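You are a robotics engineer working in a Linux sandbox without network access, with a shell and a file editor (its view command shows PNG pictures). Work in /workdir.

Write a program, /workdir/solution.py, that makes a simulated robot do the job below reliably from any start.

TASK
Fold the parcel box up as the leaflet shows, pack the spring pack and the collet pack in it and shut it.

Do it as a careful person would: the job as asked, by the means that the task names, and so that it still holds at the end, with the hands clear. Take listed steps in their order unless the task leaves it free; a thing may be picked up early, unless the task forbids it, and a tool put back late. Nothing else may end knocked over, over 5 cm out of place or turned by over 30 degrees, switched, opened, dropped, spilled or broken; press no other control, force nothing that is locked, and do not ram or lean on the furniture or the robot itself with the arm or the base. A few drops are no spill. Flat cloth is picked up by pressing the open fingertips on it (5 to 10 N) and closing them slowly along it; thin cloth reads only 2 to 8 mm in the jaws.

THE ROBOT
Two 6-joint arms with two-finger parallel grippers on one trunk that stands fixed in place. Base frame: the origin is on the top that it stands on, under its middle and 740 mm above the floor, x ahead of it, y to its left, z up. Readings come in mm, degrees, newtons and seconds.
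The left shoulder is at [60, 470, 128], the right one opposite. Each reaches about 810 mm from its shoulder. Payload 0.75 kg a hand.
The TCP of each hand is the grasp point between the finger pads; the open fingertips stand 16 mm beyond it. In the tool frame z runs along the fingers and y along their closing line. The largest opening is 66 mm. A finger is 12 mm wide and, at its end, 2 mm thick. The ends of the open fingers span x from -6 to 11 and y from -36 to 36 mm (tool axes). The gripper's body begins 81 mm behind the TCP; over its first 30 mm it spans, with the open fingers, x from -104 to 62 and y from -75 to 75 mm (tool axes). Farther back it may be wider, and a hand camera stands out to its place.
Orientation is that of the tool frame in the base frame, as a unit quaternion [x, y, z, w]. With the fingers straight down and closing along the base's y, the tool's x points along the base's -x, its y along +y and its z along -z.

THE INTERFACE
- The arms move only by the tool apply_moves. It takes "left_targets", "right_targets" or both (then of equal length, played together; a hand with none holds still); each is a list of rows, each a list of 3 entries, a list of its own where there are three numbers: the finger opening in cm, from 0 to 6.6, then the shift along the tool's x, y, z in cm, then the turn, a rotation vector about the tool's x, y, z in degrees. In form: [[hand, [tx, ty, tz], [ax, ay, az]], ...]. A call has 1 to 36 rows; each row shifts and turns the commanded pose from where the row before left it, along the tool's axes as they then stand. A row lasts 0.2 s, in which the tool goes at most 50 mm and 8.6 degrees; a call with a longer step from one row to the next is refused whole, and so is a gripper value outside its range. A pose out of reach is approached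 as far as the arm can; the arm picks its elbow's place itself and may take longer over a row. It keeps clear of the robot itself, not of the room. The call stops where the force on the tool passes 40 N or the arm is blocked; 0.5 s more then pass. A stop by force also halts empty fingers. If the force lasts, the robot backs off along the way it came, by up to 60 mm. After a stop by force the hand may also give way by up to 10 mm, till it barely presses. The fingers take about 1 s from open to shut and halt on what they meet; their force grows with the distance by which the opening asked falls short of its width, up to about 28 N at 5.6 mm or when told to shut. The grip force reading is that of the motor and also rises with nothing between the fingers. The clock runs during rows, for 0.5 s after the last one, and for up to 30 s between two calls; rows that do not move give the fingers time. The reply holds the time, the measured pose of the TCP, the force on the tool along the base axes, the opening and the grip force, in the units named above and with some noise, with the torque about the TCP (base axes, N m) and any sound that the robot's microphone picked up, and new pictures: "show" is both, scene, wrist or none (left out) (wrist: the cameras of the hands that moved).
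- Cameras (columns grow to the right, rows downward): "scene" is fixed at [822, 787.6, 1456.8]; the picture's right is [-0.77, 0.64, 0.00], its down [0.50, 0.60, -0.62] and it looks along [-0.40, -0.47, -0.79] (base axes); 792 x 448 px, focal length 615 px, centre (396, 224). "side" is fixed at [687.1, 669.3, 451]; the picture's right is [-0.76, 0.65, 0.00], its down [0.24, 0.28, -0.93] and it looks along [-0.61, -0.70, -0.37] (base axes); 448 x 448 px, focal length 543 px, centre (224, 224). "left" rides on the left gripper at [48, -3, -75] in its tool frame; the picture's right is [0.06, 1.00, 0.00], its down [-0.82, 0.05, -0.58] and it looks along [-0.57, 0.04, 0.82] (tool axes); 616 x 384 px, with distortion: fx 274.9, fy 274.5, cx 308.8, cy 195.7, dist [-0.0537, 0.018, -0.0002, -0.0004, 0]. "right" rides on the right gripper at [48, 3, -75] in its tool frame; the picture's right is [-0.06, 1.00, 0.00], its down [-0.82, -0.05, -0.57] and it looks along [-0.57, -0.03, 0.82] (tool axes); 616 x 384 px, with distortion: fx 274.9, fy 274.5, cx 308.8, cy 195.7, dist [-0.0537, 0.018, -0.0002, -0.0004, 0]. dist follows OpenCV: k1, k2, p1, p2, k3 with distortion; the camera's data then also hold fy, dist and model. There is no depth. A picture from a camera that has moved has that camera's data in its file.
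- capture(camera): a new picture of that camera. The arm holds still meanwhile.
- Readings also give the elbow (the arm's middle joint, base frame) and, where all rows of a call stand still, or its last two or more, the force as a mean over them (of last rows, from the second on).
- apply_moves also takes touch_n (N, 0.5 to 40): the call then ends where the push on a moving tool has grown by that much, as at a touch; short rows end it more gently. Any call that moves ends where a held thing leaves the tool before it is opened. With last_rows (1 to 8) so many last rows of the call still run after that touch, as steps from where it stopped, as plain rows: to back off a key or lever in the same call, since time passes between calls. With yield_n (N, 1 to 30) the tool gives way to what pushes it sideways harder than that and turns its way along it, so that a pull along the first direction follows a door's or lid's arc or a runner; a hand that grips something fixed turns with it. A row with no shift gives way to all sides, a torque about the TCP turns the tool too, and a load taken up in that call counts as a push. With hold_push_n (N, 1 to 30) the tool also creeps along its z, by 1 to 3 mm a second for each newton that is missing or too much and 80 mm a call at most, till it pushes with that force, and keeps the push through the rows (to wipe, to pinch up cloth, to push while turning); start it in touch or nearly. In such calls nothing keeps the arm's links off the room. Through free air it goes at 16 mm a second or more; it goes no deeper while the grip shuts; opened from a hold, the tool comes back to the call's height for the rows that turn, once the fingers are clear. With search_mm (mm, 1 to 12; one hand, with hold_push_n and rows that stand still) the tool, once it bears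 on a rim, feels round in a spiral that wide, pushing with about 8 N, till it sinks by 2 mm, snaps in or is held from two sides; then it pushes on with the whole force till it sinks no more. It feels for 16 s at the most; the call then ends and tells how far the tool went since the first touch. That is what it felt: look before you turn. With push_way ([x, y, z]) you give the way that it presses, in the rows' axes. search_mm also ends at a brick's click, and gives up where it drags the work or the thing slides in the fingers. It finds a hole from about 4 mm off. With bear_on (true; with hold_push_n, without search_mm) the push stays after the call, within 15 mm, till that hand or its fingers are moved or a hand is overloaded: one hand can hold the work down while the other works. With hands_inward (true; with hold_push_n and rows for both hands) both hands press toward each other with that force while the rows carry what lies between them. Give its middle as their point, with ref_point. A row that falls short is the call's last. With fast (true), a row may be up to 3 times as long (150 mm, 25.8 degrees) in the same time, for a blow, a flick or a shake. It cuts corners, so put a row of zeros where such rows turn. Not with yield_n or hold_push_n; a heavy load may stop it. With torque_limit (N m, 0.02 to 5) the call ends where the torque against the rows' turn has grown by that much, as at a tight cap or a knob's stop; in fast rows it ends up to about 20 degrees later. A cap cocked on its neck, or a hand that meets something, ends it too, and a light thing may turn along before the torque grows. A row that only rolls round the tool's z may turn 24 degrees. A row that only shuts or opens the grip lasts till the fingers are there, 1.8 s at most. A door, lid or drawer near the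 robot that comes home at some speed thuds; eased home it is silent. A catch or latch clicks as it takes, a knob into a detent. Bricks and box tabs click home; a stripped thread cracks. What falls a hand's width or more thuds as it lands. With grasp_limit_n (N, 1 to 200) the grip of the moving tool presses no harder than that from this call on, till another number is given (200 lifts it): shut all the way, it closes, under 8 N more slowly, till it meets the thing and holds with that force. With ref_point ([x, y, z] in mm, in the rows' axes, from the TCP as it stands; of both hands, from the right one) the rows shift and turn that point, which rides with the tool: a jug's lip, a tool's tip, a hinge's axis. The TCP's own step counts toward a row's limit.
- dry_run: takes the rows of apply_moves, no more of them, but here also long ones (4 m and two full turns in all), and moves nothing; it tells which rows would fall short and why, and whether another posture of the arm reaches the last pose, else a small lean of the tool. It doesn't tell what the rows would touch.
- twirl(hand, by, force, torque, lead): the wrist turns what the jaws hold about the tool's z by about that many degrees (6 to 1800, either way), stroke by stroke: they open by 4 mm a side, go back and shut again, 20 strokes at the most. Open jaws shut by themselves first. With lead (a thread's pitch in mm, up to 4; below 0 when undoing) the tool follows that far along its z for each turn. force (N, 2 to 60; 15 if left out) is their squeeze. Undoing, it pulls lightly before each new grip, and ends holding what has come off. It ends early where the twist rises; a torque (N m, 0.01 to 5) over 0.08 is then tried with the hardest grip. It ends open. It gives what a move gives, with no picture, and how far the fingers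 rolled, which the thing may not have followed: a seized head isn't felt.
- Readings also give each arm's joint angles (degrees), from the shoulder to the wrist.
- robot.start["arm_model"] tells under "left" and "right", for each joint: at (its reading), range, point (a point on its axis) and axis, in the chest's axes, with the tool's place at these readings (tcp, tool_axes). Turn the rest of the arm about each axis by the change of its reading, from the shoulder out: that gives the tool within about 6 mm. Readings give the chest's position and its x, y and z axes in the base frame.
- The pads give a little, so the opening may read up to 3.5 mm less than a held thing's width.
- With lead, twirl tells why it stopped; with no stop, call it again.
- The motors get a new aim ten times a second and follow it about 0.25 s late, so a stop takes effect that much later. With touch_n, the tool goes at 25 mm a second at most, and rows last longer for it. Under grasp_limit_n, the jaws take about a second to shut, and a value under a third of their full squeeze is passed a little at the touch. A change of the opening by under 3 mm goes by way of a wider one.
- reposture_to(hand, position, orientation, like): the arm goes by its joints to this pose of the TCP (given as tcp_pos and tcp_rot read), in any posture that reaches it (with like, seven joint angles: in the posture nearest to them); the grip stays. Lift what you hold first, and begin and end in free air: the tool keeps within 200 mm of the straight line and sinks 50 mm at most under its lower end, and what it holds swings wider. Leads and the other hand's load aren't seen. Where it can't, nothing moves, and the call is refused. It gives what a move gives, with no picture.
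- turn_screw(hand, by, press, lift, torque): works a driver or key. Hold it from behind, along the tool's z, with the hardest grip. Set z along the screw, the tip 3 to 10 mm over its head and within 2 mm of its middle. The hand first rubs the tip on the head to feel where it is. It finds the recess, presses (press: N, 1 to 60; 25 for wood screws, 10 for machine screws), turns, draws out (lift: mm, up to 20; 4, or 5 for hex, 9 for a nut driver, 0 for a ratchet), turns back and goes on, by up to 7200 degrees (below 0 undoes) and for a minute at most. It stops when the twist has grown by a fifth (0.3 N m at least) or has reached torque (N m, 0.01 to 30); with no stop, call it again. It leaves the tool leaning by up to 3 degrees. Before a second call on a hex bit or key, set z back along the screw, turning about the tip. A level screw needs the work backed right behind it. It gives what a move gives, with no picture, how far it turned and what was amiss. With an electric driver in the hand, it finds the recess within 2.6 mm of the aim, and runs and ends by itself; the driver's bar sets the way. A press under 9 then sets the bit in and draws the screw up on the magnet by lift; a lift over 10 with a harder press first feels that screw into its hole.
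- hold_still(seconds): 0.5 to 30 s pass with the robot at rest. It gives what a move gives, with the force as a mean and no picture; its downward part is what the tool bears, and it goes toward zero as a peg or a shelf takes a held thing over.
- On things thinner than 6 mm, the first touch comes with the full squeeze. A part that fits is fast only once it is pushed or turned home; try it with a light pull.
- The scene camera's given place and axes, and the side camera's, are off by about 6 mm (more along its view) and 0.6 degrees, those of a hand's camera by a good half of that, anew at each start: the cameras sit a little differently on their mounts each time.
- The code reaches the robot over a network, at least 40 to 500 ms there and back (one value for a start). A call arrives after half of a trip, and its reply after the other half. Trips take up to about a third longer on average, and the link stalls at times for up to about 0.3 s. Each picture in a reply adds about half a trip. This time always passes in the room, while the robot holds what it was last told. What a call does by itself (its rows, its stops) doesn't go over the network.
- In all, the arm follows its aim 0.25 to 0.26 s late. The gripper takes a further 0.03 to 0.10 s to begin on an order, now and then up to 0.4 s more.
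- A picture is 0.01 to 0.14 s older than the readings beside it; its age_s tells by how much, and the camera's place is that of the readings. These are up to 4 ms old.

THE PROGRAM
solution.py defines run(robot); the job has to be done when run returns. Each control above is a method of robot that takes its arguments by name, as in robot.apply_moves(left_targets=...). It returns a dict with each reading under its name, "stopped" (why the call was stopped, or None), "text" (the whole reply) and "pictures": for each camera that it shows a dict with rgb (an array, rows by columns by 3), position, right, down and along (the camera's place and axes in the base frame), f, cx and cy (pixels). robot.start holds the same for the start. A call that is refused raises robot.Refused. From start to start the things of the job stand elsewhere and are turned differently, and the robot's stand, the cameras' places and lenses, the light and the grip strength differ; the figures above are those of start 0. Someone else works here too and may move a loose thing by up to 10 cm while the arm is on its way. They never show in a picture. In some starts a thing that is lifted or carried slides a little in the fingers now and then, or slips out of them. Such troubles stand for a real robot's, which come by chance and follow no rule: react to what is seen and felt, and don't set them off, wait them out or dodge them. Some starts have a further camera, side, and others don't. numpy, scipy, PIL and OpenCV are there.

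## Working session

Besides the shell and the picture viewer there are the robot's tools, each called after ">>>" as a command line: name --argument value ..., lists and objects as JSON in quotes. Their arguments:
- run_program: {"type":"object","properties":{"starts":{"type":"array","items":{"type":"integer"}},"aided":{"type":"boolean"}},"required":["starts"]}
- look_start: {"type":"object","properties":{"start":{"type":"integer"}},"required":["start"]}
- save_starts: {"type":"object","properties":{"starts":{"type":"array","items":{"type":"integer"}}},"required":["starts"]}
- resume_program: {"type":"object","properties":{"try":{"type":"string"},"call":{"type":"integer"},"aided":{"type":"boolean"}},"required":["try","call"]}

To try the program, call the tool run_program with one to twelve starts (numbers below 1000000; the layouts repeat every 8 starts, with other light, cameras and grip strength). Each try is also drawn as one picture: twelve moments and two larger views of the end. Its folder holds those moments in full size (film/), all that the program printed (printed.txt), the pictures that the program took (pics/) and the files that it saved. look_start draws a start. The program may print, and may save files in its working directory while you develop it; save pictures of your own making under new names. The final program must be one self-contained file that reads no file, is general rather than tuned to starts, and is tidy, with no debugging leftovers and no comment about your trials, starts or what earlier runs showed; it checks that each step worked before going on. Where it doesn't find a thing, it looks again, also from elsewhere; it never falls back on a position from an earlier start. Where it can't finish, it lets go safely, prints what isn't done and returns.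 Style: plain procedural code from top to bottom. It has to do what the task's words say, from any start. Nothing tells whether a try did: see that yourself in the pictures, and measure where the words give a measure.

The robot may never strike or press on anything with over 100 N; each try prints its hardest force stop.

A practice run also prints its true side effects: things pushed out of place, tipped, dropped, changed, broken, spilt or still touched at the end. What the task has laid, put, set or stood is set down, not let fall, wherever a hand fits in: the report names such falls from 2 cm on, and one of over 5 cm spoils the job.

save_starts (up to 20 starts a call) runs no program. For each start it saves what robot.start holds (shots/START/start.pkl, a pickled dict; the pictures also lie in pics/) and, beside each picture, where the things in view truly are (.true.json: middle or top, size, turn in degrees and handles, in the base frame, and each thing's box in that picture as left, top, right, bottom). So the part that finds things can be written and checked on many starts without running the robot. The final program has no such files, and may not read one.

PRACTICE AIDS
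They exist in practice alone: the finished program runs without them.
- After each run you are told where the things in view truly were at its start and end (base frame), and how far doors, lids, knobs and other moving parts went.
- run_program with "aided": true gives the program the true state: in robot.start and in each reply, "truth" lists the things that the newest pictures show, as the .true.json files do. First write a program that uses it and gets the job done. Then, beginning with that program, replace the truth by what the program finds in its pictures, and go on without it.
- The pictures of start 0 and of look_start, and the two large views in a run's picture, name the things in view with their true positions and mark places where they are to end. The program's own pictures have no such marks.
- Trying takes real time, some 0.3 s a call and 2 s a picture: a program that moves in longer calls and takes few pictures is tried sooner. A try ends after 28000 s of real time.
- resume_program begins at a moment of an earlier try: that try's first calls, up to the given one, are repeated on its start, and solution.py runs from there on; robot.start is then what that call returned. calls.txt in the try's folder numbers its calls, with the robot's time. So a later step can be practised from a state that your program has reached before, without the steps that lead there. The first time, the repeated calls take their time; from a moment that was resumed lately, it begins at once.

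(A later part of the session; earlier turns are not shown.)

```bash
cd /workdir; cat dev/d_steps.py dev/e_lid.py
```

```text
def toward(h):
    """The way from the box toward this hand's shoulder."""
    return np.array([0, 1.0 if h == S['F'] else -1.0, 0])


def tilted(way, degrees):
    """The upward direction, tilted toward way."""
    return np.sin(np.radians(degrees)) * np.asarray(way, float) + np.cos(np.radians(degrees)) * UP


def raised(T, height):
    return mat(T[:3, 3] + height * UP, T[:3, :3])


def goal(h):
    return fk(S[h], S[h]['goal'])[0]


def holding_pose(h, a, b, lean):
    return tool([a, b, 3], -tilted(toward(h), lean), toward(h), (8, 0, 16))


def rest_pose(h):
    return tool(toward(h) * 190 + [20, 0, 170], -tilted(toward(h), 10), toward(h))


def hover(**poses):
    """Go through free air to where a step begins."""
    move({S[role]: [pose] for role, pose in poses.items()}, joints=True, free=[S[role] for role in poses])


def hold_down(h, T, force=28):
    move({h: [(raised(T, 12), None)]}, free=[h])
    move({h: [(T, None), (pressed(h, T, -force * UP), None)]}, step=8)


def lift_off(h, T):
    move({h: [(T, None), (raised(T, 90), None)]})


def check_grip(h, least, most):
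    if not least <= S['last'][h + '_grip_width'] <= most:
        raise Mishap(f"the {h} hand's grip reads {S['last'][h + '_grip_width']} mm")


def on_panel(name, folds, along, r, face=0):
    """A point r from a panel's crease, and the panel's outward direction, with the creases at these angles."""
    _, point, out, _ = PANELS[name]
    P, out = panel_pose(name, {**S['folds'], **folds}), np.array([*out, 0.0])
    return at(P, np.array([*point, 1.5 + 1.5 * face]) + along * np.abs(out[[1, 0, 2]]) + r * out), P[:3, :3] @ out


def flap_grasp(name, folds, along, x, r=22):
    p, way = on_panel(name, folds, along, r)
    return tool(p, -way, x, (3, 0, 16))


def lift_flap(role, name, along, width, x, hold, push, lifted, swept, most=36):
    """Raise a flap's edge off the bench by friction while the other hand holds the blank, and take it between the fingers."""
    helper = 'F' if role == 'K' else 'K'
    h, other = S[role], S[helper]
    out = np.array([*PANELS[name][2], 0.0])
    sign = np.sign(np.cross(-UP, x) @ out)
    span = at(inv(S['box']), hold[:3, 3]) - on_panel(name, lifted(0), along, width)[0]
    aim = (span - (span @ out) * out) * [1, 1, 0] / abs(span @ out)

    def finger(folds, r, lean, gap=66, force=0, down=0):
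        (p, way), tip = on_panel(name, folds, along, r), (3, sign * gap / 2, 16)
        T = tool(p, -tilted(out, lean), x, tip)
        return (pressed(h, T, force * (aim - way) - down * UP, tip) if force else T), gap

    def holding(force):
        return [(pressed(other, hold, force / 2 * (out - aim) - 28 * UP), 0)]

    hover(**{role: (raised(finger(lifted(0), width + 5, 0)[0], 90), 66), helper: (raised(hold, 90), 0)})
    move({h: [finger(lifted(12), width + 6, 8)]}, free=[h])
    hold_down(other, hold)
    move({h: [finger(lifted(0), width + 5, 8), finger(lifted(-5), width + 4, 8)]}, step=8)
    move({h: [finger(lifted(-4), width, 8, force=push + 4, down=4)], other: holding(push)}, step=5)
    move({h: [finger(lifted(t), width, min(20, 8 + 0.6 * t), force=push, down=-2) for t in range(0, most + 1, 6)]}, step=2, turn=2)
    snap('lifted')
    move({h: [finger(lifted(most), width + 7, 20), finger(lifted(10), width + 10, 16), finger(lifted(0), width + 6, 16)], other: holding(0)}, step=6)
    move({h: [finger(swept(0), width - 2, 16, force=0.4 * push)] +
             [finger(swept(t), width - 2 - t / 4, 16 - t / 13, 66 - t / 2, force=push * max(0, 0.4 - t / 150)) for t in range(10, 81, 10)]}, step=6)
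    snap('swept')
    grasp = flap_grasp(name, swept(80), along, x)
    move({h: [(grasp, 14), (grasp, 0)]}, step=6, rest=3)
    check_grip(h, 0.8, 6)
    move({other: [(hold, 0), (raised(hold, 60), 0), (rest_pose(other), 66)]})


def fold_side(s):
    name, h, b = ('side', s), S['K'], -72
    x = toward(h)
    lift_flap('K', name, b, 53.1, x, holding_pose(S['F'], -25 * s, b + 35, 34), 20, lambda t: {name: t}, lambda t: {name: t})
    move({h: [(flap_grasp(name, {name: t}, b, x), 0) for t in [*range(90, 141, 10), *range(130, 79, -10)]]}, step=6)
    move({h: [(None, 40)]}, rest=3)
    move({h: [(raised(goal(h), 80), None)]})
    S['folds'][name] = 70


def carry_box(h, to):
    move({h: [(to @ inv(S['box']) @ goal(h), None)]}, step=10, turn=2, rest=2)
    S['box'] = to


def shift_blank(to):
    """Slide the blank by its far side wall."""
    name, h = ('side', 1), S['K']
    grasp, upright = (flap_grasp(name, {name: angle}, -45, toward(h), 30) for angle in (84, 96))
    hover(K=(raised(grasp, 80), 40))
    move({h: [(grasp, 40), (grasp, 0)]}, step=12, rest=3)
    check_grip(h, 0.8, 6)
    move({h: [(upright, 0)]}, step=6)
    carry_box(h, to)
    move({h: [(None, 40)]}, rest=3)
    move({h: [(raised(goal(h), 80), None)]})


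def fold_ear(s, e):
    name, (role, helper) = ('ear', s, e), 'FK'[::e]
    h, other = S[role], S[helper]

    def grasp(angle, lift=0):
        P = panel_pose(name, {('side', s): 85, name: angle})
        return tool(at(P, [s * (121 + lift), e * 127, 1.5]), P[:3, :3] @ [-s, 0, 0], P[:3, :3] @ [0, e, 0], (3, 0, 16))

    hold, start = holding_pose(other, 0, -175 * e, 10), S['folds'][name]
    hover(**{role: (grasp(start, 80), 40), helper: (raised(hold, 90), 50)})
    hold_down(other, hold, 15)
    move({h: [(grasp(start), 40), (grasp(start), 0)]}, step=12, rest=3)
    check_grip(h, 0.8, 6)
    move({h: [(grasp(t), 0) for t in [*np.linspace(start, 144, 19), *range(134, 69, -8)]]}, turn=8)
    move({h: [(grasp(70), 24), (grasp(70), 24), (grasp(70, 80), 24)]})
    lift_off(other, hold)
    S['folds'][name] = 70


def chain(front, top):
    return dict(front=front, top=top / 2, inner=top / 2)


def crease_top():
    """Fold the inner wall over, so that it stands off the front wall."""
    h, x = S['F'], np.array([-1.0, 0, 0])
    lift_flap('F', 'inner', 0, 51.5, x, holding_pose(S['K'], 0, -30, 27), 9, lambda t: chain(0.1 * t, 0.9 * t), lambda t: chain(0.48 * t, 0.52 * t), 72)
    move({h: [(flap_grasp('inner', chain(38 - 30 * t, 42 + 95 * t), 0, x), 0) for t in np.linspace(0, 1, 9)]}, step=6)
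    snap('over')
    move({h: [(flap_grasp('inner', chain(8 + 12 * t, 137 - 72 * t), 0, x), 0) for t in np.linspace(0, 1, 6)]}, step=6)
    move({h: [(None, 40)]}, rest=3)
    move({h: [(raised(goal(h), 70), None)]})
    S['folds'].update(front=7, top=66, inner=1)


def raise_front():
    h, other, out = S['F'], S['K'], np.array([0, 1.0, 0])

    def finger(p, lean):
        return tool(p, -tilted(out, lean), [-1, 0, 0], (3, 33, 16)), 66

    def push(angle):
        return finger(on_panel('front', dict(front=angle), 0, 44, -1)[0], 35 + angle / 5)

    hold = holding_pose(other, 0, -45, 30)
    hover(F=finger([0, 175, 90], 35), K=(raised(hold, 90), 0))
    hold_down(other, hold)
    move({h: [finger([0, 168, 12], 35), finger([0, 160, 4], 35)]}, step=12, free=[h])
    move({h: [push(t) for t in range(5, 106, 10)]}, step=6)
    snap('pushed')
    move({h: [push(t) for t in range(95, 44, -10)] + [finger([0, 160, 40], 40), finger([0, 170, 110], 35)]}, step=10)
    lift_off(other, hold)
    S['folds'].update(front=54, top=66)


def two_tips(outer, inner, a=0, x=-1):
    """The pose and opening that put the fingertips at these places (b, z), across the front wall."""
    d = np.subtract(outer, inner)
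    return tool([a, *np.add(outer, inner) / 2], [0, d[1], -d[0]], [x, 0, 0], (3, 0, 16)), np.linalg.norm(d) - 2


def front_pinch(lean=0):
    return tool([0, 93, 14], -tilted([0, 1, 0], lean), [-1, 0, 0], (3, 0, 16))


def push_side(s):
    """Push a side wall upright, so that its ear springs in under the front wall's top."""
    h, x, tip = S['K'], toward(S['K']), (3, -30 * s, 16)

    def finger(a, z=36):
        return tool([s * a, -40, z], -tilted(x, 28) - [0.12 * s, 0, 0], x, tip)

    hover(K=(finger(118, 100), 60))
    move({h: [(finger(118), 60)]}, free=[h])
    move({h: [(finger(92), 60), (pressed(h, finger(86), [-5 * s, 0, 0], tip), 60)]}, step=5, rest=3)
    snap('side')
    move({h: [(finger(95), 60), (finger(112), 60), (finger(112, 100), 60)]}, step=10)


def roll_front():
    """Stand the front wall up, roll the inner wall over the ears and rock it till its tabs click into their slots."""
    h, other = S['F'], S['K']
    front, top = S['folds']['front'], S['folds']['top']

    def roof(front, top, above=0, force=0):
        T, gap = two_tips(*at(panel_pose('top', dict(front=front, top=top)), [[0, 153.6, -above], [0, 197.6, -above]])[:, 1:])
        return (pressed(h, T, -force * tilted([0, 1, 0], 90 - front), (3, 22, 16)) if force else T), gap

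    def straddle(outer, angle):
        T, gap = two_tips(outer, on_panel('inner', dict(front=90, top=90, inner=angle), 0, 42, -1)[0][1:])
        return pressed(h, T, -6 * tilted([0, 1, 0], angle)), gap

    hold = holding_pose(other, 0, -70, 34)
    hover(F=roof(front, top, 50), K=(raised(hold, 90), 0))
    hold_down(other, hold)
    move({h: [roof(front, top, 10)]}, free=[h])
    move({h: [roof(front + t * (84 - front), top + t * (91 - top), 0, 4 + 16 * t) for t in np.linspace(0, 1, 7)]}, step=5, turn=3)
    snap('roof')
    S['folds'].update(front=90, top=85)
    move({other: [(hold, 0), (raised(hold, 110), 0)]})
    for s in (-1, 1):
        push_side(s)
    hover(K=(raised(hold, 90), 0))
    hold_down(other, hold)
    snap('held')
    move({h: [straddle((98, 60), 4), straddle((109, 58), 6), straddle((108, 36), 6), straddle((101, 16), 8)]}, step=5, turn=4)
    snap('astride')
    move({h: [straddle((99, 15), angle) for angle in (20, 35, 50, 65)]}, step=4, turn=3, rest=2)
    snap('rolled')
    move({h: [(front_pinch(), None)]}, step=2, turn=3, rest=2)
    move({h: [(None, 0)]}, rest=6)
    snap('pinched'); where(h)
    clicks = 0
    for lean in (9, -7, 11, -9, 13, -11):
        move({h: [(front_pinch(lean), 0)]}, turn=2, rest=3)
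        snap(f'rock{lean}'); where(h)
        clicks += S['last']['text'].count('click')
        if clicks > 1:
            break
    move({h: [(front_pinch(), 0)]}, turn=2)
    move({h: [(None, 40)]}, rest=3)
    move({h: [(raised(goal(h), 70), None)]})
    lift_off(other, hold)
    S['folds'].update({'front': 90, 'top': 80, 'inner': 100, **{k: 89 for s in (1, -1) for k in (('side', s), ('ear', s, 1))}})


def tipped(angle):
    """The motion that tips the box onto its front edge."""
    return S['box'] @ turned(np.array([0, 98.1, 0]), [-np.radians(angle), 0, 0]) @ inv(S['box'])


def pinch_front():
    h, pinch = S['F'], front_pinch()
    hover(F=(raised(pinch, 80), 36))
    move({h: [(pinch, 36), (pinch, 0)]}, step=15, rest=3)
    check_grip(h, 5, 13)


def release_front():
    move({S['F']: [(None, 36)]}, rest=3)
    move({S['F']: [(raised(goal(S['F']), 75), None)]})


def shift_box(to):
    """Slide the box by its front wall."""
    pinch_front()
    carry_box(S['F'], to)
    release_front()


def lid_grasp(r=22, **folds):
    return flap_grasp('flap', folds, 0, [-1, 0, 0], r)


def raise_back():
    """Tip the box to lift the lid off the bench, take the lid by its flap, push the ears in and raise the back wall."""
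    h, k, pinch = S['F'], S['K'], front_pinch()

    def ears(b, z, lean):
        return tool([0, b, z], -tilted(toward(h), lean), toward(h), (8, 0, 16))

    flat = dict(back=-3, lid=0, flap=0)
    pinch_front()
    hover(K=(tipped(30) @ lid_grasp(75, **flat), 66))
    move({h: [(tipped(t) @ pinch, 0) for t in range(0, 31, 5)]}, step=8, turn=3, rest=3)
    snap('tipped'); where(h)
    move({k: [(tipped(30) @ lid_grasp(**flat), grip) for grip in (66, 0)]}, rest=4)
    move({h: [(tipped(30 - t) @ pinch, 0) for t in range(0, 31, 5)],
          k: [(tipped(30 - t) @ lid_grasp(back=t / 5 - 3, lid=t / 6, flap=0.7 * t), 0) for t in range(0, 31, 5)]}, step=8, turn=3)
    check_grip(k, 0.8, 6)
    release_front()
    hover(F=(ears(-145, 80, 10), 56))
    move({h: [(ears(-145, 10, 10), 56)]}, free=[h])
    move({h: [(ears(-80, 10, 10), 56)]}, step=8)
    snap('ears')
    move({h: [(ears(-80, 8, 45), 56)]}, free=[h])
    move({h: [(ears(-80, 3, 45), 56), (pressed(h, ears(-80, 3, 45), -20 * UP, (8, 0, 16)), 56)]}, step=8)
    move({k: [(lid_grasp(back=t, lid=min(10, 5 + t / 4), flap=21 - 0.34 * t), 0) for t in np.linspace(3, 92, 15)]}, step=12, turn=3)
    snap('back'); where(k)
    move({k: [(lid_grasp(back=92 - 60 * t, lid=10 - 12 * t, flap=10 * t - 10), 0) for t in np.linspace(0, 1, 8)]}, step=15)
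    move({k: [(None, 40)]}, rest=3)
    move({k: [(lid_grasp(70, back=30, lid=0, flap=0), 40), (raised(lid_grasp(70, back=30, lid=0, flap=0), 70), 40)]})
    move({h: [(ears(-80, 3, 45), 10), (ears(-80, 14, 45), 10)]}, step=8)
    move({h: [(ears(-50, 40, 35), 10), (ears(-20, 90, 20), 10)]})
    S['folds'].update({'back': 23, 'lid': 7, 'flap': 0, ('ear', 1, -1): 81, ('ear', -1, -1): 81})


def crease_wing(s):
    h, k, name, slant = S['F'], S['K'], ('wing', s), np.radians(30 - 5 * s)

    def grasp(angle, back=0):
        P = panel_pose(name, {**S['folds'], name: angle})
        z = np.array([-s * np.sin(slant), np.cos(slant), 0])
        x = np.array([-s * np.cos(slant), -np.sin(slant), 0])
        return tool(at(P, np.array([s * 108, -286, 1.5]) - back * z), P[:3, :3] @ z, P[:3, :3] @ x, (3, 0, 16))

    hold, start = holding_pose(h, 0, -30, 30), S['folds'][name]
    hover(K=(raised(grasp(start, 70), 60), 50), F=(raised(hold, 90), 0))
    hold_down(h, hold, 20)
    move({k: [(grasp(start, 60), 50)]}, free=[k])
    move({k: [(grasp(start), 50), (grasp(start), 0)]}, step=12, rest=4)
    check_grip(k, 0.8, 6)
    move({k: [(grasp(t), 0) for t in np.linspace(start, 110, 12)]}, turn=6)
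    snap('over'); where(k)
    move({k: [(grasp(t), 0) for t in range(105, 59, -10)]}, turn=6)
    move({k: [(None, 30)]}, rest=3)
    move({k: [(grasp(60, 90), 30), (raised(grasp(60, 90), 50), 30)]})
    lift_off(h, hold)
    S['folds'][name] = 54


def crease_flap():
    h, k = S['F'], S['K']
    hold = holding_pose(h, 0, -30, 30)
    hover(K=(raised(lid_grasp(80), 80), 50), F=(raised(hold, 90), 0))
    hold_down(h, hold, 20)
    move({k: [(lid_grasp(70), 50)]}, free=[k])
    move({k: [(lid_grasp(), 50), (lid_grasp(), 0)]}, rest=4)
    check_grip(k, 0.8, 6)
    move({k: [(lid_grasp(back=26, lid=4, flap=t), 0) for t in np.linspace(S['folds']['flap'], 120, 13)]}, step=15)
    snap('flap'); where(k)
    move({k: [(lid_grasp(back=26, lid=4, flap=t), 0) for t in range(110, 59, -10)]}, step=15)
    move({k: [(None, 40)]}, rest=3)
    move({k: [(lid_grasp(70, back=26, lid=4, flap=58), 40)]})
    lift_off(h, hold)
    S['folds']['flap'] = 57


def pack_grasp(P):
    """The grasp from above across a pack that lies at pose P."""
    P = inv(S['box']) @ P
    return tool(P[:3, 3] + 3 * UP, -UP, -P[:3, 0] * np.sign(P[0, 0]), (3, 0, 16))


def view_pack(name, P):
    """Look closely at where a pack should lie, and give its pose if it does."""
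    h, grasp = S['F'], pack_grasp(P)
    hover(F=(raised(grasp, 115) @ mat([30, 0, 0]), 66))
    clear, P = search_pack(glance([h])[0], name, P[:3, 3], 60, 1.25, P[2, 3])
    return P if clear > 0.2 else None


def find_pack(name):
    """Seek a pack in the scene picture and from the hands' cameras, and look closely at the likeliest places."""
    for _ in range(2):
        go_to_rest()
        picture = S['robot'].capture(camera='scene')['pictures']['scene']
        views = [make_view(picture, given_pose(picture), white_balance([picture])), *glance(HANDS)]
        finds = [search_pack(view, name, S['box'][:3, 3] * [0.8, 3, 0], 420, 2.5, 0) for view in views]
        for clear, P in sorted(finds, key=lambda find: -find[0]):
            P = view_pack(name, P) if clear > 0.08 else None
            if P is not None:
                return P
    raise Mishap(f'the {name} pack is not to be seen')


def put_pack(name, b):
    h, put = S['F'], tool([0, b, 6], -UP, [-1, 0, 0], (3, 0, 16))
    grasp = pack_grasp(find_pack(name))
    move({h: [(raised(grasp, 25), 66)]}, free=[h])
    move({h: [(grasp, 66), (grasp, 0)]}, step=12, rest=3)
    where(h)
    check_grip(h, 40, 48)
    move({h: [(raised(grasp, 75), 0), (raised(put, 70), 0), (raised(put, 10), 0)]}, free=[h])
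    check_grip(h, 40, 48)
    move({h: [(put, 0), (put, 54)]}, step=5, rest=3)
    move({h: [(raised(put, 85), 54)]})


def lid_frame(back, lid):
    """The lid's frame: origin in the middle of its crease, y along it toward the flap, z out of its outer face."""
    return panel_pose('lid', dict(back=back, lid=lid)) @ mat([0, -149.5, 1.5], np.diag([1.0, -1, -1]))


def tuck_wings():
    """Raise the lid, squeeze its wings together and lower them in between the side walls."""
    h, k = S['F'], S['K']

    def lid_at(angle):
        back = min(90, angle - np.interp(angle, [30, 115], [7, 28])) if angle < 118 else 90
        return lid_frame(back, angle - back)

    def corner(angle, a, off=0, force=0):
        L = lid_at(angle)
        slant, dive = np.radians([np.interp(angle, [30, 115, 150], [62, 20, -10]), np.interp(angle, [30, 80], [8, 27])])
        line, out = np.array([np.cos(dive), 0, -np.sin(dive)]), np.array([np.sin(dive), 0, np.cos(dive)])
        z = -np.cos(slant) * out - np.sin(slant) * np.array([0, 1, 0])
        x = np.cross(z, line)
        T = tool(at(L, np.array([a, 148, off + 1.5]) + (33 - 66 * np.array([1, 0, 0])) * line), L[:3, :3] @ z, L[:3, :3] @ x * -np.sign(x[1]), (3, 0, 16))
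        return (pressed(k, T, [-force, 0, 0]) if force else T), 66

    def finger(angle, a, force=0):
        T = tool(at(lid_at(angle), [-a, 142, -28]), [0.47, -0.62, -0.62], [0, 1, -1], (3, 0, 16))
        return (pressed(h, T, [force, 0, 0]) if force else T), 0

    start = S['folds']['back'] + S['folds']['lid']
    under = corner(start, 125, 25)[0]
    pinch_front()
    hover(K=(raised(under @ mat([0, 0, -70]), 120), 66))
    move({k: [(under @ mat([0, 0, -70]), 66), (under, 66)]})
    move({k: [corner(t, 125) for t in np.linspace(start - 3, 115, 16)]}, step=15, turn=4)
    snap('raised'); where(k)
    release_front()
    hover(F=(finger(115, 135)[0] @ mat([0, 0, -60]), 0))
    move({h: [finger(115, 122)]}, free=[h])
    move({h: [finger(115, 108), finger(115, 84, 5)], k: [corner(115, 108), corner(115, 82, 0, 5)]}, step=6, rest=2)
    snap('squeezed'); where(h); where(k)
    angles = np.linspace(115, 152, 10)
    move({h: [finger(t, 84, 5) for t in angles], k: [corner(t, 82, 0, 5) for t in angles]}, step=8, turn=3)
    snap('lowered'); where(h); where(k)
    move({h: [finger(152, 90), finger(152, 115)], k: [corner(152, 90), corner(152, 100)]}, step=8)
    move({h: [(raised(goal(h), 90), None)], k: [(raised(goal(k), 50), None)]})
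    S['folds'].update({'back': 90, 'lid': 60, ('wing', 1): 88, ('wing', -1): 88})


def tuck_flap():
    """Bend the flap in behind the front wall, with the other hand behind the box, and press the lid home."""
    h, k = S['F'], S['K']

    def astride(angle, l, off=0, force=0):
        L = lid_frame(90, angle)
        T, gap = two_tips(at(L, [0, l, off - 17])[1:], at(L, [0, 160, off + 1.5])[1:], -30, 1)
        return (pressed(h, T, [0, -force, 0]) if force else T), min(66, gap + 1)

    def behind(b, force=0, up=0):
        T = tool([-30, b, 44 + up], -tilted(toward(k), 40), toward(k), (-2, 0, 16))
        return (pressed(k, T, [0, force, 0]) if force else T), 50

    angle = S['folds']['lid'] + S['folds']['back'] - 90
    hover(F=astride(angle, 208, 60), K=behind(-130, 0, 70))
    move({h: [astride(angle, 208), astride(68, 208)]}, step=10)
    move({k: [behind(-115), behind(-99)]}, step=12)
    move({h: [astride(70, 197), astride(70, 179, 0, 8)], k: [behind(-98), behind(-98, 8)]}, step=4, rest=4)
    snap('flap'); where(h); where(k)
    move({h: [astride(t, 179, 0, 8) for t in (76, 82)]}, step=4, rest=2)
    snap('lid82'); where(h)
    move({h: [astride(82, 185), astride(82, 208)], k: [behind(-98), behind(-99)]}, step=4, rest=3)
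    T, gap = astride(90, 208)
    move({h: [(T, gap), (pressed(h, T, -10 * UP), gap)]}, step=5, rest=2)
    snap('home'); where(h)
    move({h: [(T, gap), astride(90, 208, 15), astride(90, 208, 90)], k: [behind(-100), behind(-120), behind(-130, 0, 90)]})
    S['folds'].update(lid=90, flap=90)
```

```bash
cd /workdir; cat dev/f_main.py dev/dbg.py dev/exp10.py dev/mock.py dev/t_lib.py dev/film.py dev/util.py
```

```text
def glance(hands):
    """Fresh views from these hands' cameras."""
    play({h: [] for h in hands}, show='wrist')
    return [make_view(S['last']['pictures'][h], camera_pose(h, S[h]['q']), S[h]['gain']) for h in hands]


def go_to_rest():
    hover(**{role: (rest_pose(S[role]), 66) for role in 'FK'})


def let_go():
    """Open the hands and lift them clear."""
    for h in HANDS:
        resync(h)
    for _ in range(3):
        try:
            move({h: [(None, min(66, max(S[h]['grip'], S['last'][h + '_grip_width'] + 14)))] for h in HANDS}, rest=4)
            return move({h: [(raised(goal(h), np.clip(170 - goal(h)[2, 3], 0, 100)), None)] for h in HANDS}, step=12)
        except Mishap as mishap:
            print('while letting go:', mishap)


def survey():
    """Find the blank, and learn from views of it where each hand truly is."""
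    picture = S['robot'].capture(camera='scene')['pictures']['scene']
    view = make_view(picture, given_pose(picture), white_balance([picture]))
    _, S['box'] = max((search_box(view, plan_frame(210, 0, yaw), S['folds'], 150, range(-30, 31, 3), 10) for yaw in (0, np.pi)), key=lambda find: find[0])
    S['F'], S['K'] = HANDS if S['box'][1, 1] > 0 else HANDS[::-1]
    shots = []
    for q in np.radians(SURVEY):
        n = 1 + int(max(np.degrees(np.abs(q - S[h]['goal']).max()) for h in HANDS) / 7)
        play({h: [(p, 66) for p in np.linspace(S[h]['goal'], q, n + 1)[1:]] for h in HANDS}, rest=2, free=HANDS, show='wrist')
        shots += [(h, S[h]['q'], S['last']['pictures'][h]) for h in HANDS]
    for h in HANDS:
        S[h]['gain'] = white_balance([picture for hand, _, picture in shots if hand == h])
    arms, S['box'], agreeing = calibrate(shots, S['box'])
    for h in HANDS:
        correct_arm(h, *arms[h])
    calibrated(agreeing)  # DEBUG
    return agreeing >= 5


def look(creases=()):
    go_to_rest()
    views = glance(HANDS)
    fit = fit_edges(views, S['box'], S['folds'], {'box': (10, 3), **dict.fromkeys(creases, 12)}, (0.5, 0.1), (12, 8, 6, 4, 3, 2, 2))
    expected = dict(S['folds']), S['box']  # DEBUG
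    S['box'], S['folds'] = fit['box'], fit['folds']
    looked(creases, fit, expected)  # DEBUG


def attempt(what, creases, step, *args):
    try:
        step(*args)
    except Mishap as mishap:
        print(f'{what}: {mishap}')
        trace()  # DEBUG
        let_go()
    look(creases)


def bring_to(x, b):
    """Have the box square to the robot, x ahead of the mast and b toward the front hand, where both hands have room."""
    side = np.sign(S['box'][1, 1])
    place = plan_frame(x, b * side, np.pi * (side > 0))
    for _ in range(3):
        (da, db), turn = (inv(place) @ S['box'])[:2, 3], gap(place, S['box'])[1]
        if abs(da) > 5 or abs(db) > 25 or turn > 3:
            attempt('sliding the box', (), shift_box if S['folds']['front'] > 84 else shift_blank, place)


def secure(what, place, least, step, *args):
    """Repeat a step till the cameras show each of its creases bent by at least so many degrees."""
    for _ in range(3):
        if place:
            bring_to(*place)
        attempt(what, least, step, *args)
        if all(S['folds'][name] >= angle for name, angle in least.items()):
            return
    raise Stuck(what)


SURVEY = [[-21, -24, 144, 57, 90, 50], [23, 3, 115, 33, 87, -85], [46, 16, 81, 15, 86, -128],
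          [108, 1, 124, -50, 75, -54], [114, -7, 128, -53, 71, 24], [63, -8, 118, 30, 55, 72], [55, -11, 111, 6, 72, -36]]


def stages():
    yield 'far side', None, {('side', 1): 55}, fold_side, 1
    yield 'near side', (225, -25), {('side', -1): 55}, fold_side, -1
    for e in (1, -1):
        for s in (-1, 1):
            yield 'ear', (212, -25), {('ear', s, e): 55}, fold_ear, s, e
    yield 'top', (212, -25), {'top': 45, 'front': -9}, crease_top
    yield 'front', (212, -25), {'top': 45, 'front': 40}, raise_front
    yield 'roll', (212, -25), {'front': 84}, roll_front
    yield 'back', (222, 40), {'back': 12, 'lid': -20}, raise_back
    for s in (1, -1):
        yield 'wing', (222, 40), {('wing', s): 40, 'back': 12, 'lid': -20}, crease_wing, s
    yield 'flap', (222, 40), {'flap': 40, 'back': 12, 'lid': -20}, crease_flap
    yield 'spring', None, {}, put_pack, 'spring', -33
    yield 'collet', None, {'back': 12, 'lid': -20}, put_pack, 'collet', 33
    yield 'wings', (222, 40), {'back': 75, 'lid': 40}, tuck_wings
    yield 'shut', None, {'back': 80, 'lid': 84}, tuck_flap


import pickle, sys
np.set_printoptions(suppress=True, linewidth=200, precision=1)
SHOWN, LOG, DBG = {}, [], dict(G=np.eye(4), truth=True, snaps=True)


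def slim(r):
    pics = {c: {**p, 'rgb': cv2.imencode('.jpg', np.asarray(p['rgb'])[:, :, ::-1], [cv2.IMWRITE_JPEG_QUALITY, 97 if c != 'scene' else 85, cv2.IMWRITE_JPEG_SAMPLING_FACTOR, 0x111111])[1]} for c, p in (r.get('pictures') or {}).items()}
    return {**r, 'pictures': pics}


def record(r, tag=''):
    if not DBG.get('mock'):
        LOG.append(dict(r=slim(r), tag=tag, box=S.get('box'), folds=dict(S['folds']), **{h: dict(q=S[h]['q'], goal=S[h]['goal'], cam=camera_pose(h, S[h]['q']) if 'mount' in S[h] else None, gain=S[h].get('gain'), true=true_pose(h)) for h in HANDS}))


def dump():
    pickle.dump(dict(log=LOG, start=slim(S['robot'].start), G=DBG['G']), open('log.pkl', 'wb'))


def key_of(n, mirror):
    w = n.replace('parcel box ', '').split()
    s = (1 if w[0] == 'left' else -1) * mirror
    if w[0] in ('left', 'right'):
        return ('side', s) if w[1] == 'side' else ('wing', s) if w[-1] == 'wing' else ('ear', s, 1 if w[1] == 'front' else -1)
    return {'front wall': 'front', 'wall top': 'top', 'inner wall': 'inner', 'back wall': 'back', 'lid': 'lid', 'lid flap': 'flap'}.get(' '.join(w))


def short(k):
    return k if isinstance(k, str) else k[0][0] + ''.join('+' if x > 0 else '-' for x in k[1:])


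def true_state(r):
    things = {t['name']: t for t in r.get('truth') or []}
    P, Q = [], []
    for n, p in (('', (0, 0)), (' left side', (-91.2, 0)), (' right side', (91.2, 0)), (' front wall', (0, -96.6)), (' back wall', (0, 96.6))):
        t = things.get('parcel box' + n)
        if t:
            P.append(p); Q.append(t['pivot' if n else 'centre'][:2])
    B = None
    if len(P) > 1:
        P, Q = np.array(P) @ [1, 1j], np.array(Q) @ [1, 1j]
        yaw = np.angle(((Q - Q.mean()) * np.conj(P - P.mean())).sum())
        c = Q.mean() - P.mean() * np.exp(1j * yaw)
        B = DBG['G'] @ plan_frame(c.real, c.imag, yaw)
    mirror = round(np.linalg.det((S['box'] if B is None else B)[:3, :3]))
    return B, {key_of(n, mirror): t['now'] for n, t in things.items() if 'now' in t and n.startswith('parcel box ')}, things


def box_err(B, T):
    D = inv(T) @ B
    return np.r_[D[:2, 3], np.degrees(np.arctan2(D[1, 0], D[0, 0]))]


def changes(folds):
    new = {k: v for k, v in folds.items() if abs(v - SHOWN.get(k, 0)) > 2.5}
    SHOWN.update(new)
    return sorted(f'{short(k)}={v:.0f}' for k, v in new.items())


def snap(tag='', cam='scene'):
    if DBG.get('mock') or not DBG['snaps']:
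        return
    r = S['robot'].capture(camera=cam)
    record(r, tag)
    B, folds, things = true_state(r)
    tilt = things.get('parcel box', {}).get('tilt')
    print(f"  [{len(LOG)}] {tag}", '' if B is None else box_err(B, S['box']), f'tilt{tilt}' if tilt else '', *changes(folds), *[l for l in S['last']['text'].split('\n') if 'heard' in l.lower()])


def calibrated(n):
    B = true_state(S['last'])[0]
    if B is not None:
        DBG['G'] = S['box'] @ inv(B)
    print('calibrated', n, S['box'][:2, 3], *[np.degrees(S[h]['off']) for h in HANDS])


def looked(creases, fit, expected):
    B, folds, things = true_state(S['last'])
    LOG[-1].update(tag='look', creases=list(creases), expected=expected)
    print(f"[{len(LOG)}] t={S['last']['t']:.0f} look", S['box'][:2, 3], '' if B is None else f"err{box_err(S['box'], B)} moved{box_err(B, expected[1])}", *[f"{short(k)}:{S['folds'][k]:.0f}/{folds.get(k, np.nan):.0f}" for k in creases], '|', *changes(folds))
    if DBG['truth'] and B is not None:
        S['box'] = B
        S['folds'].update(folds)


def where(h, tip=(0, 0, 16)):
    if DBG.get('mock'):
        return
    B = S['box']
    tip = np.array(tip, float) * [1, np.linalg.det(B[:3, :3]), 1]
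    g = at(inv(B), at(fk(S[h], S[h]['goal'])[0], tip))
    p = at(inv(B), at(true_pose(h), tip))
    print(f"      {h[0]} at{p} off{p - g} F{np.array(S['last'][h + '_wrist_force']) @ B[:3, :3]} g{S['last'][h + '_grip_width']}")


def trace():
    import traceback
    print('    in', *[f'{f.name}:{f.lineno}' for f in traceback.extract_tb(sys.exc_info()[2])[1:]])


def run(robot):
    begin(robot)
    try:
        survey()
        look()
        for what, *step in stages():
            print('--', what)
            secure(what, *step)
    except (Stuck, Mishap) as e:
        print('STUCK', e)
    finally:
        dump()
"""Run solution.py on a kinematic stand-in and print the small clearances of each call."""
import sys,pickle,importlib.util,numpy as np
sys.path.insert(0,'dev')
from util import LAY
from scipy.spatial import cKDTree
from scipy.spatial.transform import Rotation as Rot
sp=importlib.util.spec_from_file_location('sol','solution.py'); M=importlib.util.module_from_spec(sp); sp.loader.exec_module(M)
def boxpts(x0,x1,y0,y1,z0,z1,d=7):
    g=np.stack(np.meshgrid(*[np.linspace(a,b,max(2,int((b-a)/d)+1)) for a,b in((x0,x1),(y0,y1),(z0,z1))],indexing='ij'),-1)
    m=np.ones(g.shape[:3],bool); m[1:-1,1:-1,1:-1]=False; return g[m]
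BODY=dict(rail=boxpts(-37,25,-75,75,-104,-76),cam=boxpts(25,62,-22,22,-96,-72),big=np.vstack([boxpts(-110,-55,-22,22,-140,-92),boxpts(-55,-30,-15,15,-130,-105)]),motor=boxpts(-35,35,-35,35,-180,-104),wrist=boxpts(-40,40,-40,40,-235,-180,10))
def fingers(g):
    P=[]
    for z in np.arange(16,-77,-4.):
        x0,x1=np.interp(-z,[-16,52],[-3,-28]),np.interp(-z,[-16,52],[9,28]); y0=np.interp(-z,[-16,55],[0,6.5]); y1=np.interp(-z,[-16,35,55],[1.5,23,27])
        p=boxpts(x0,x1,y0,y1,z,z,4)+[0,g/2,0]; P+=[p,p*[1,-1,1]]
    return np.unique(np.vstack(P),axis=0)
def cardpts(name):
    import cv2
    poly=np.array(M.PANELS[name][3],np.float32); P=[]
    for a,b in zip(poly,np.roll(poly,1,0)): P+=list(np.linspace(a,b,int(np.linalg.norm(a-b)/3)+2))
    P+=[(x,y) for x in np.arange(poly[:,0].min(),poly[:,0].max(),4) for y in np.arange(poly[:,1].min(),poly[:,1].max(),4) if cv2.pointPolygonTest(poly,(float(x),float(y)),False)>0]
    return cKDTree(np.c_[np.array(P),np.full(len(P),1.5)])
CARD={k:cardpts(k) for k in M.PANELS}
class Refused(Exception): pass
class Robot:
    mock=True; Refused=Refused
    def __init__(s,n,pose=None):
        s.start=pickle.load(open(f'shots/{n}/start.pkl','rb')); s.start['mock']=True; x,y,a=pose or LAY[n%8]; s.box=M.plan_frame(x,y,np.radians(a)); s.folds={}; s.front=n%8==7; s.r=dict(s.start); s.r['pictures']={}; s.n=0; s.t=0
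    def apply_moves(s,**k): return s.r
    def hold_still(s,**k): return s.r
R=Robot(int(sys.argv[1]),[float(x) for x in sys.argv[2].split(',')] if len(sys.argv)>2 else None)
import os
for kv in os.environ.get('FOLDS','').split():
    k,v=kv.split('=')
    for n in M.PANELS:
        if n==k or n[0]==k: R.folds[n]=float(v)
def play(tracks,rest=1,free=(),tag='',**o):
    S=M.S; worst={}; S['last']=R.r; n=len(next(iter(tracks.values()))); R.n+=1; R.t+=.2*(n+rest)+.5
    def put(k,d,lim=12):
        if d<lim: worst[k]=min(worst.get(k,99),d)
    for i in range(n):
        for h in tracks:
            S[h]['goal'],S[h]['grip']=tracks[h][i]; S[h]['q']=S[h]['goal']-S[h]['off']
            m=np.degrees(np.minimum(S[h]['goal']-S[h]['lim'][:,0],S[h]['lim'][:,1]-S[h]['goal']))
            put(f'{h[0]}.j{m.argmin()+1}',m.min(),5)
            if abs(S[h]['goal'][4])<.2: put(f'{h[0]}.wrist-straight',np.degrees(abs(S[h]['goal'][4])))
        if i%2 and i<n-1: continue
        W={}
        for h in M.HANDS:
            T,pts,_=M.fk(S[h],S[h]['goal']); W[h]={p:M.at(T,v) for p,v in dict(BODY,fing=fingers(S[h]['grip'])).items()}
            u=M.unit(pts[4]-pts[3]); e=M.frame(u,[.01,.02,1]); W[h]['arm']=pts[4]+boxpts(-33,33,-33,33,-270,0,14)@e.T
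        for p,v in W['left'].items():
            t=cKDTree(v)
            for q,w in W['right'].items(): put(f'l.{p}-r.{q}',t.query(w,distance_upper_bound=15)[0].min())
        for h in tracks:
            for p,v in W[h].items():
                rr=np.hypot(v[:,0],v[:,1]); put(f'{h[0]}.{p}-mast',min((rr-22).min(),np.hypot(np.maximum(rr-46,0),np.maximum(v[:,2]-75,0)).min()),22)
                for y in (470,-470): put(f'{h[0]}.{p}-base',np.hypot(np.maximum(np.hypot(v[:,0]-60,v[:,1]-y)-55,0),np.maximum(v[:,2]-170,0)).min())
                if p!='fing': put(f'{h[0]}.{p}-table',v[:,2].min())
                if R.front:
                    w=M.at(M.inv(M.mat([475,-22,0],M.rotm([0,0,np.radians(4)]))),v)
                    put(f'{h[0]}.{p}-leaflet',np.linalg.norm(np.maximum(0,np.c_[(-96.5+.364*w[:,2]-w[:,0])*.94,np.abs(w[:,1])-210,w[:,2]-265]),axis=1).min(),22)
                if not R.front: put(f'{h[0]}.{p}-behind',(v[:,0]+70+.36*v[:,2]).min())
                if p in('arm','wrist') and v[:,2].min()>300: continue
                loc=M.at(M.inv(S['box']),v)
                for k,t in CARD.items():
                    if p=='fing' and not sys._getframe(1).f_locals.get('joints'): continue
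                    put(f'{h[0]}.{p}-{M.short(k)}',t.query(M.at(M.inv(M.panel_pose(k,S['folds'])),loc),distance_upper_bound=15)[0].min()-1.5,8)
    if os.environ.get('Q'): print(R.n,*[(h[0],np.degrees(S[h]['goal']).round()) for h in tracks])
    if worst: print(R.n,[f.f_code.co_name+':'+str(f.f_lineno) for f in (sys._getframe(2),sys._getframe(3)) if f.f_code.co_name not in ('hover','hold_down')][0],' '.join(f'{k}={v:.0f}' for k,v in worst.items()))
    return True
M.play=play; M.pressed=lambda h,T,*a,**k:T; M.dump=lambda:None; M.DBG['mock']=True
PK={0:((79,306,-155),(217,252,161)),1:((13,286,165),(231,302,-177)),2:((42,240,-176),(198,307,-153)),3:((67,313,-155),(200,322,-144)),4:((49,296,148),(267,272,178)),5:((4,331,149),(189,345,-164)),6:((-2,275,139),(223,327,151)),7:((270,-292,-15),(34,-340,22))}
def survey():
    S=M.S; S['box']=R.box; S['F'],S['K']=M.HANDS if R.box[1,1]>0 else M.HANDS[::-1]
    for h in M.HANDS: S[h]['goal']=S[h]['q']=np.radians(M.SURVEY[-1])
    return True
def find_pack(name):
    x,y,a=PK[int(sys.argv[1])%8][name!='spring']; P=M.mat([x,y,0],M.rotm([0,0,np.radians(a)]))
    M.hover(F=(M.raised(M.pack_grasp(P),115)@M.mat([30,0,0]),66)); return P
M.survey=survey; M.look=lambda *a,**k:M.go_to_rest(); M.check_grip=lambda *a:None; M.find_pack=find_pack
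exec(os.environ.get('PATCH',''))
M.run(R); print('calls',R.n,'time',round(R.t))
import sys,pickle,importlib.util,numpy as np,time,cv2,glob
sys.path.insert(0,'dev')
from util import LAY
sp=importlib.util.spec_from_file_location('sol','solution.py'); M=importlib.util.module_from_spec(sp); sp.loader.exec_module(M)
globals().update({k:getattr(M,k) for k in dir(M) if not k.startswith('__')})
def err(B,T):
    D=inv(T)@B; return np.r_[D[:2,3],np.degrees(np.arctan2(D[1,0],D[0,0]))].round(2)
def load(run):
    D=pickle.load(open(glob.glob(f'runs/{run}*/log.pkl')[0] if '_' not in run else f'runs/{run}/log.pkl','rb'))
    class R: start=D['start']
    begin(R); S['folds']={k:0. for k in PANELS}
    return D['log']
def overlay(p,T,box,folds,sc=1,flip=True,gain=None):
    v=make_view(p,T,white_balance([p]) if gain is None else gain); im=cv2.resize(p['rgb'][:,:,::-1],None,fx=sc,fy=sc,interpolation=cv2.INTER_CUBIC if sc>=1 else cv2.INTER_AREA)
    panel,local,uv,n,clear=rims_in_view(v,T,all_panels(box,folds))
    f,real=find_edges(v,uv,n,clear,2)
    for u,r in zip(uv,real):
        if np.abs(u).max()<2000: cv2.circle(im,tuple(np.int32(((u+.5)*sc-.5)*16)),14,(0,200,0) if r else (0,0,255),-1,cv2.LINE_AA,4)
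    return im[::-1,::-1].copy() if flip else im
def sheet(ims,cols,name='m.png'):
    h=max(i.shape[0] for i in ims); w=max(i.shape[1] for i in ims)
    ims=[cv2.copyMakeBorder(i,0,h-i.shape[0],0,w-i.shape[1],0) for i in ims]
    while len(ims)%cols: ims.append(ims[0]*0)
    cv2.imwrite(name,np.vstack([np.hstack(ims[i:i+cols]) for i in range(0,len(ims),cols)]))
import sys,pickle,numpy as np,cv2,glob
# usage: film.py run cam[,cam] first last step cols scale
run=sorted(glob.glob(f'runs/*{sys.argv[1]}*'))[-1] if sys.argv[1]!='last' else sorted(glob.glob('runs/*'))[-1]
L=pickle.load(open(run+'/log.pkl','rb'))['log']
cams=sys.argv[2].split(','); a,b,st,cols=[int(x) for x in sys.argv[3:7]]; sc=float(sys.argv[7]) if len(sys.argv)>7 else 1
ims=[]
for i,l in enumerate(L):
    if not a<=i+1<=b: continue
    for c in cams:
        d=(l['r'].get('pictures') or {}).get(c)
        if d is None: continue
        im=d['rgb'][:,:,::-1].copy()
        if c in('left','right'): im=im[::-1,::-1].copy()
        else:
            q=(np.array([215,0,45])-d['position']); q=np.array([q@d['right'],q@d['down'],q@d['along']]); u=d['cx']+d['f']*q[0]/q[2]; v=d['cy']+d['f']*q[1]/q[2]
            k=1.45*q[2]/d['f']; im=cv2.warpAffine(im,np.array([[k,0,308-k*u],[0,k,192-k*v]]),(616,384),flags=cv2.INTER_CUBIC)
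        im=cv2.resize(im,None,fx=sc,fy=sc,interpolation=cv2.INTER_AREA)
        cv2.putText(im,f"{i+1} {l['tag']}",(3,14),0,.5,(0,0,255),2); ims.append(im)
ims=ims[::st]
while len(ims)%cols: ims.append(ims[0]*0)
cv2.imwrite('m.png',np.vstack([np.hstack(ims[i:i+cols]) for i in range(0,len(ims),cols)])); print(run,len(ims))
import json,glob,pickle,numpy as np,cv2
from scipy.spatial.transform import Rotation as Rot
LAY={0:(165.8,-2.1,174.28),1:(254.9,-3.2,-166.56),2:(190.2,-6.1,176.66),3:(210.7,-2.1,172.78),4:(203.1,-35.6,-163.81),5:(211.7,13.8,-169.0),6:(201.3,37,-166.27),7:(157.6,6.7,-2.58)}
def boxT(s):
    x,y,a=LAY[s%8]; T=np.eye(4); T[:3,:3]=Rot.from_euler('z',a,degrees=True).as_matrix(); T[:2,3]=x,y; return T
def loadpic(f):
    d=json.load(open(f[:-4]+'.json')); d={k:(np.array(v) if isinstance(v,list) else v) for k,v in d.items()}
    d['rgb']=cv2.imread(f)[:,:,::-1].copy(); return d
def camT(d):
    T=np.eye(4); R=np.column_stack([d['right'],d['down'],d['along']]); u,_,v=np.linalg.svd(R); T[:3,:3]=u@v; T[:3,3]=d['position']; return T
def proj(d,T,P):
    q=(np.asarray(P,float)-T[:3,3])@T[:3,:3]; x=q[...,0]/q[...,2]; y=q[...,1]/q[...,2]
    if 'dist' in d:
        k1,k2,p1,p2,k3=d['dist']; r=x*x+y*y; s=1+r*(k1+r*(k2+r*k3))
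        x,y=x*s+2*p1*x*y+p2*(r+2*x*x),y*s+p1*(r+2*y*y)+2*p2*x*y
    return np.stack([d['cx']+d['f']*x,d['cy']+d.get('fy',d['f'])*y],-1)
def rectify(d,T,x0,x1,y0,y1,s=2,z=3):
    X,Y=np.meshgrid(np.arange(x0,x1,1/s),np.arange(y1,y0,-1/s))
    uv=proj(d,T,np.stack([X,Y,X*0+z],-1)).astype(np.float32)
    return cv2.remap(d['rgb'][:,:,::-1].copy(),uv[...,0],uv[...,1],cv2.INTER_CUBIC)
```

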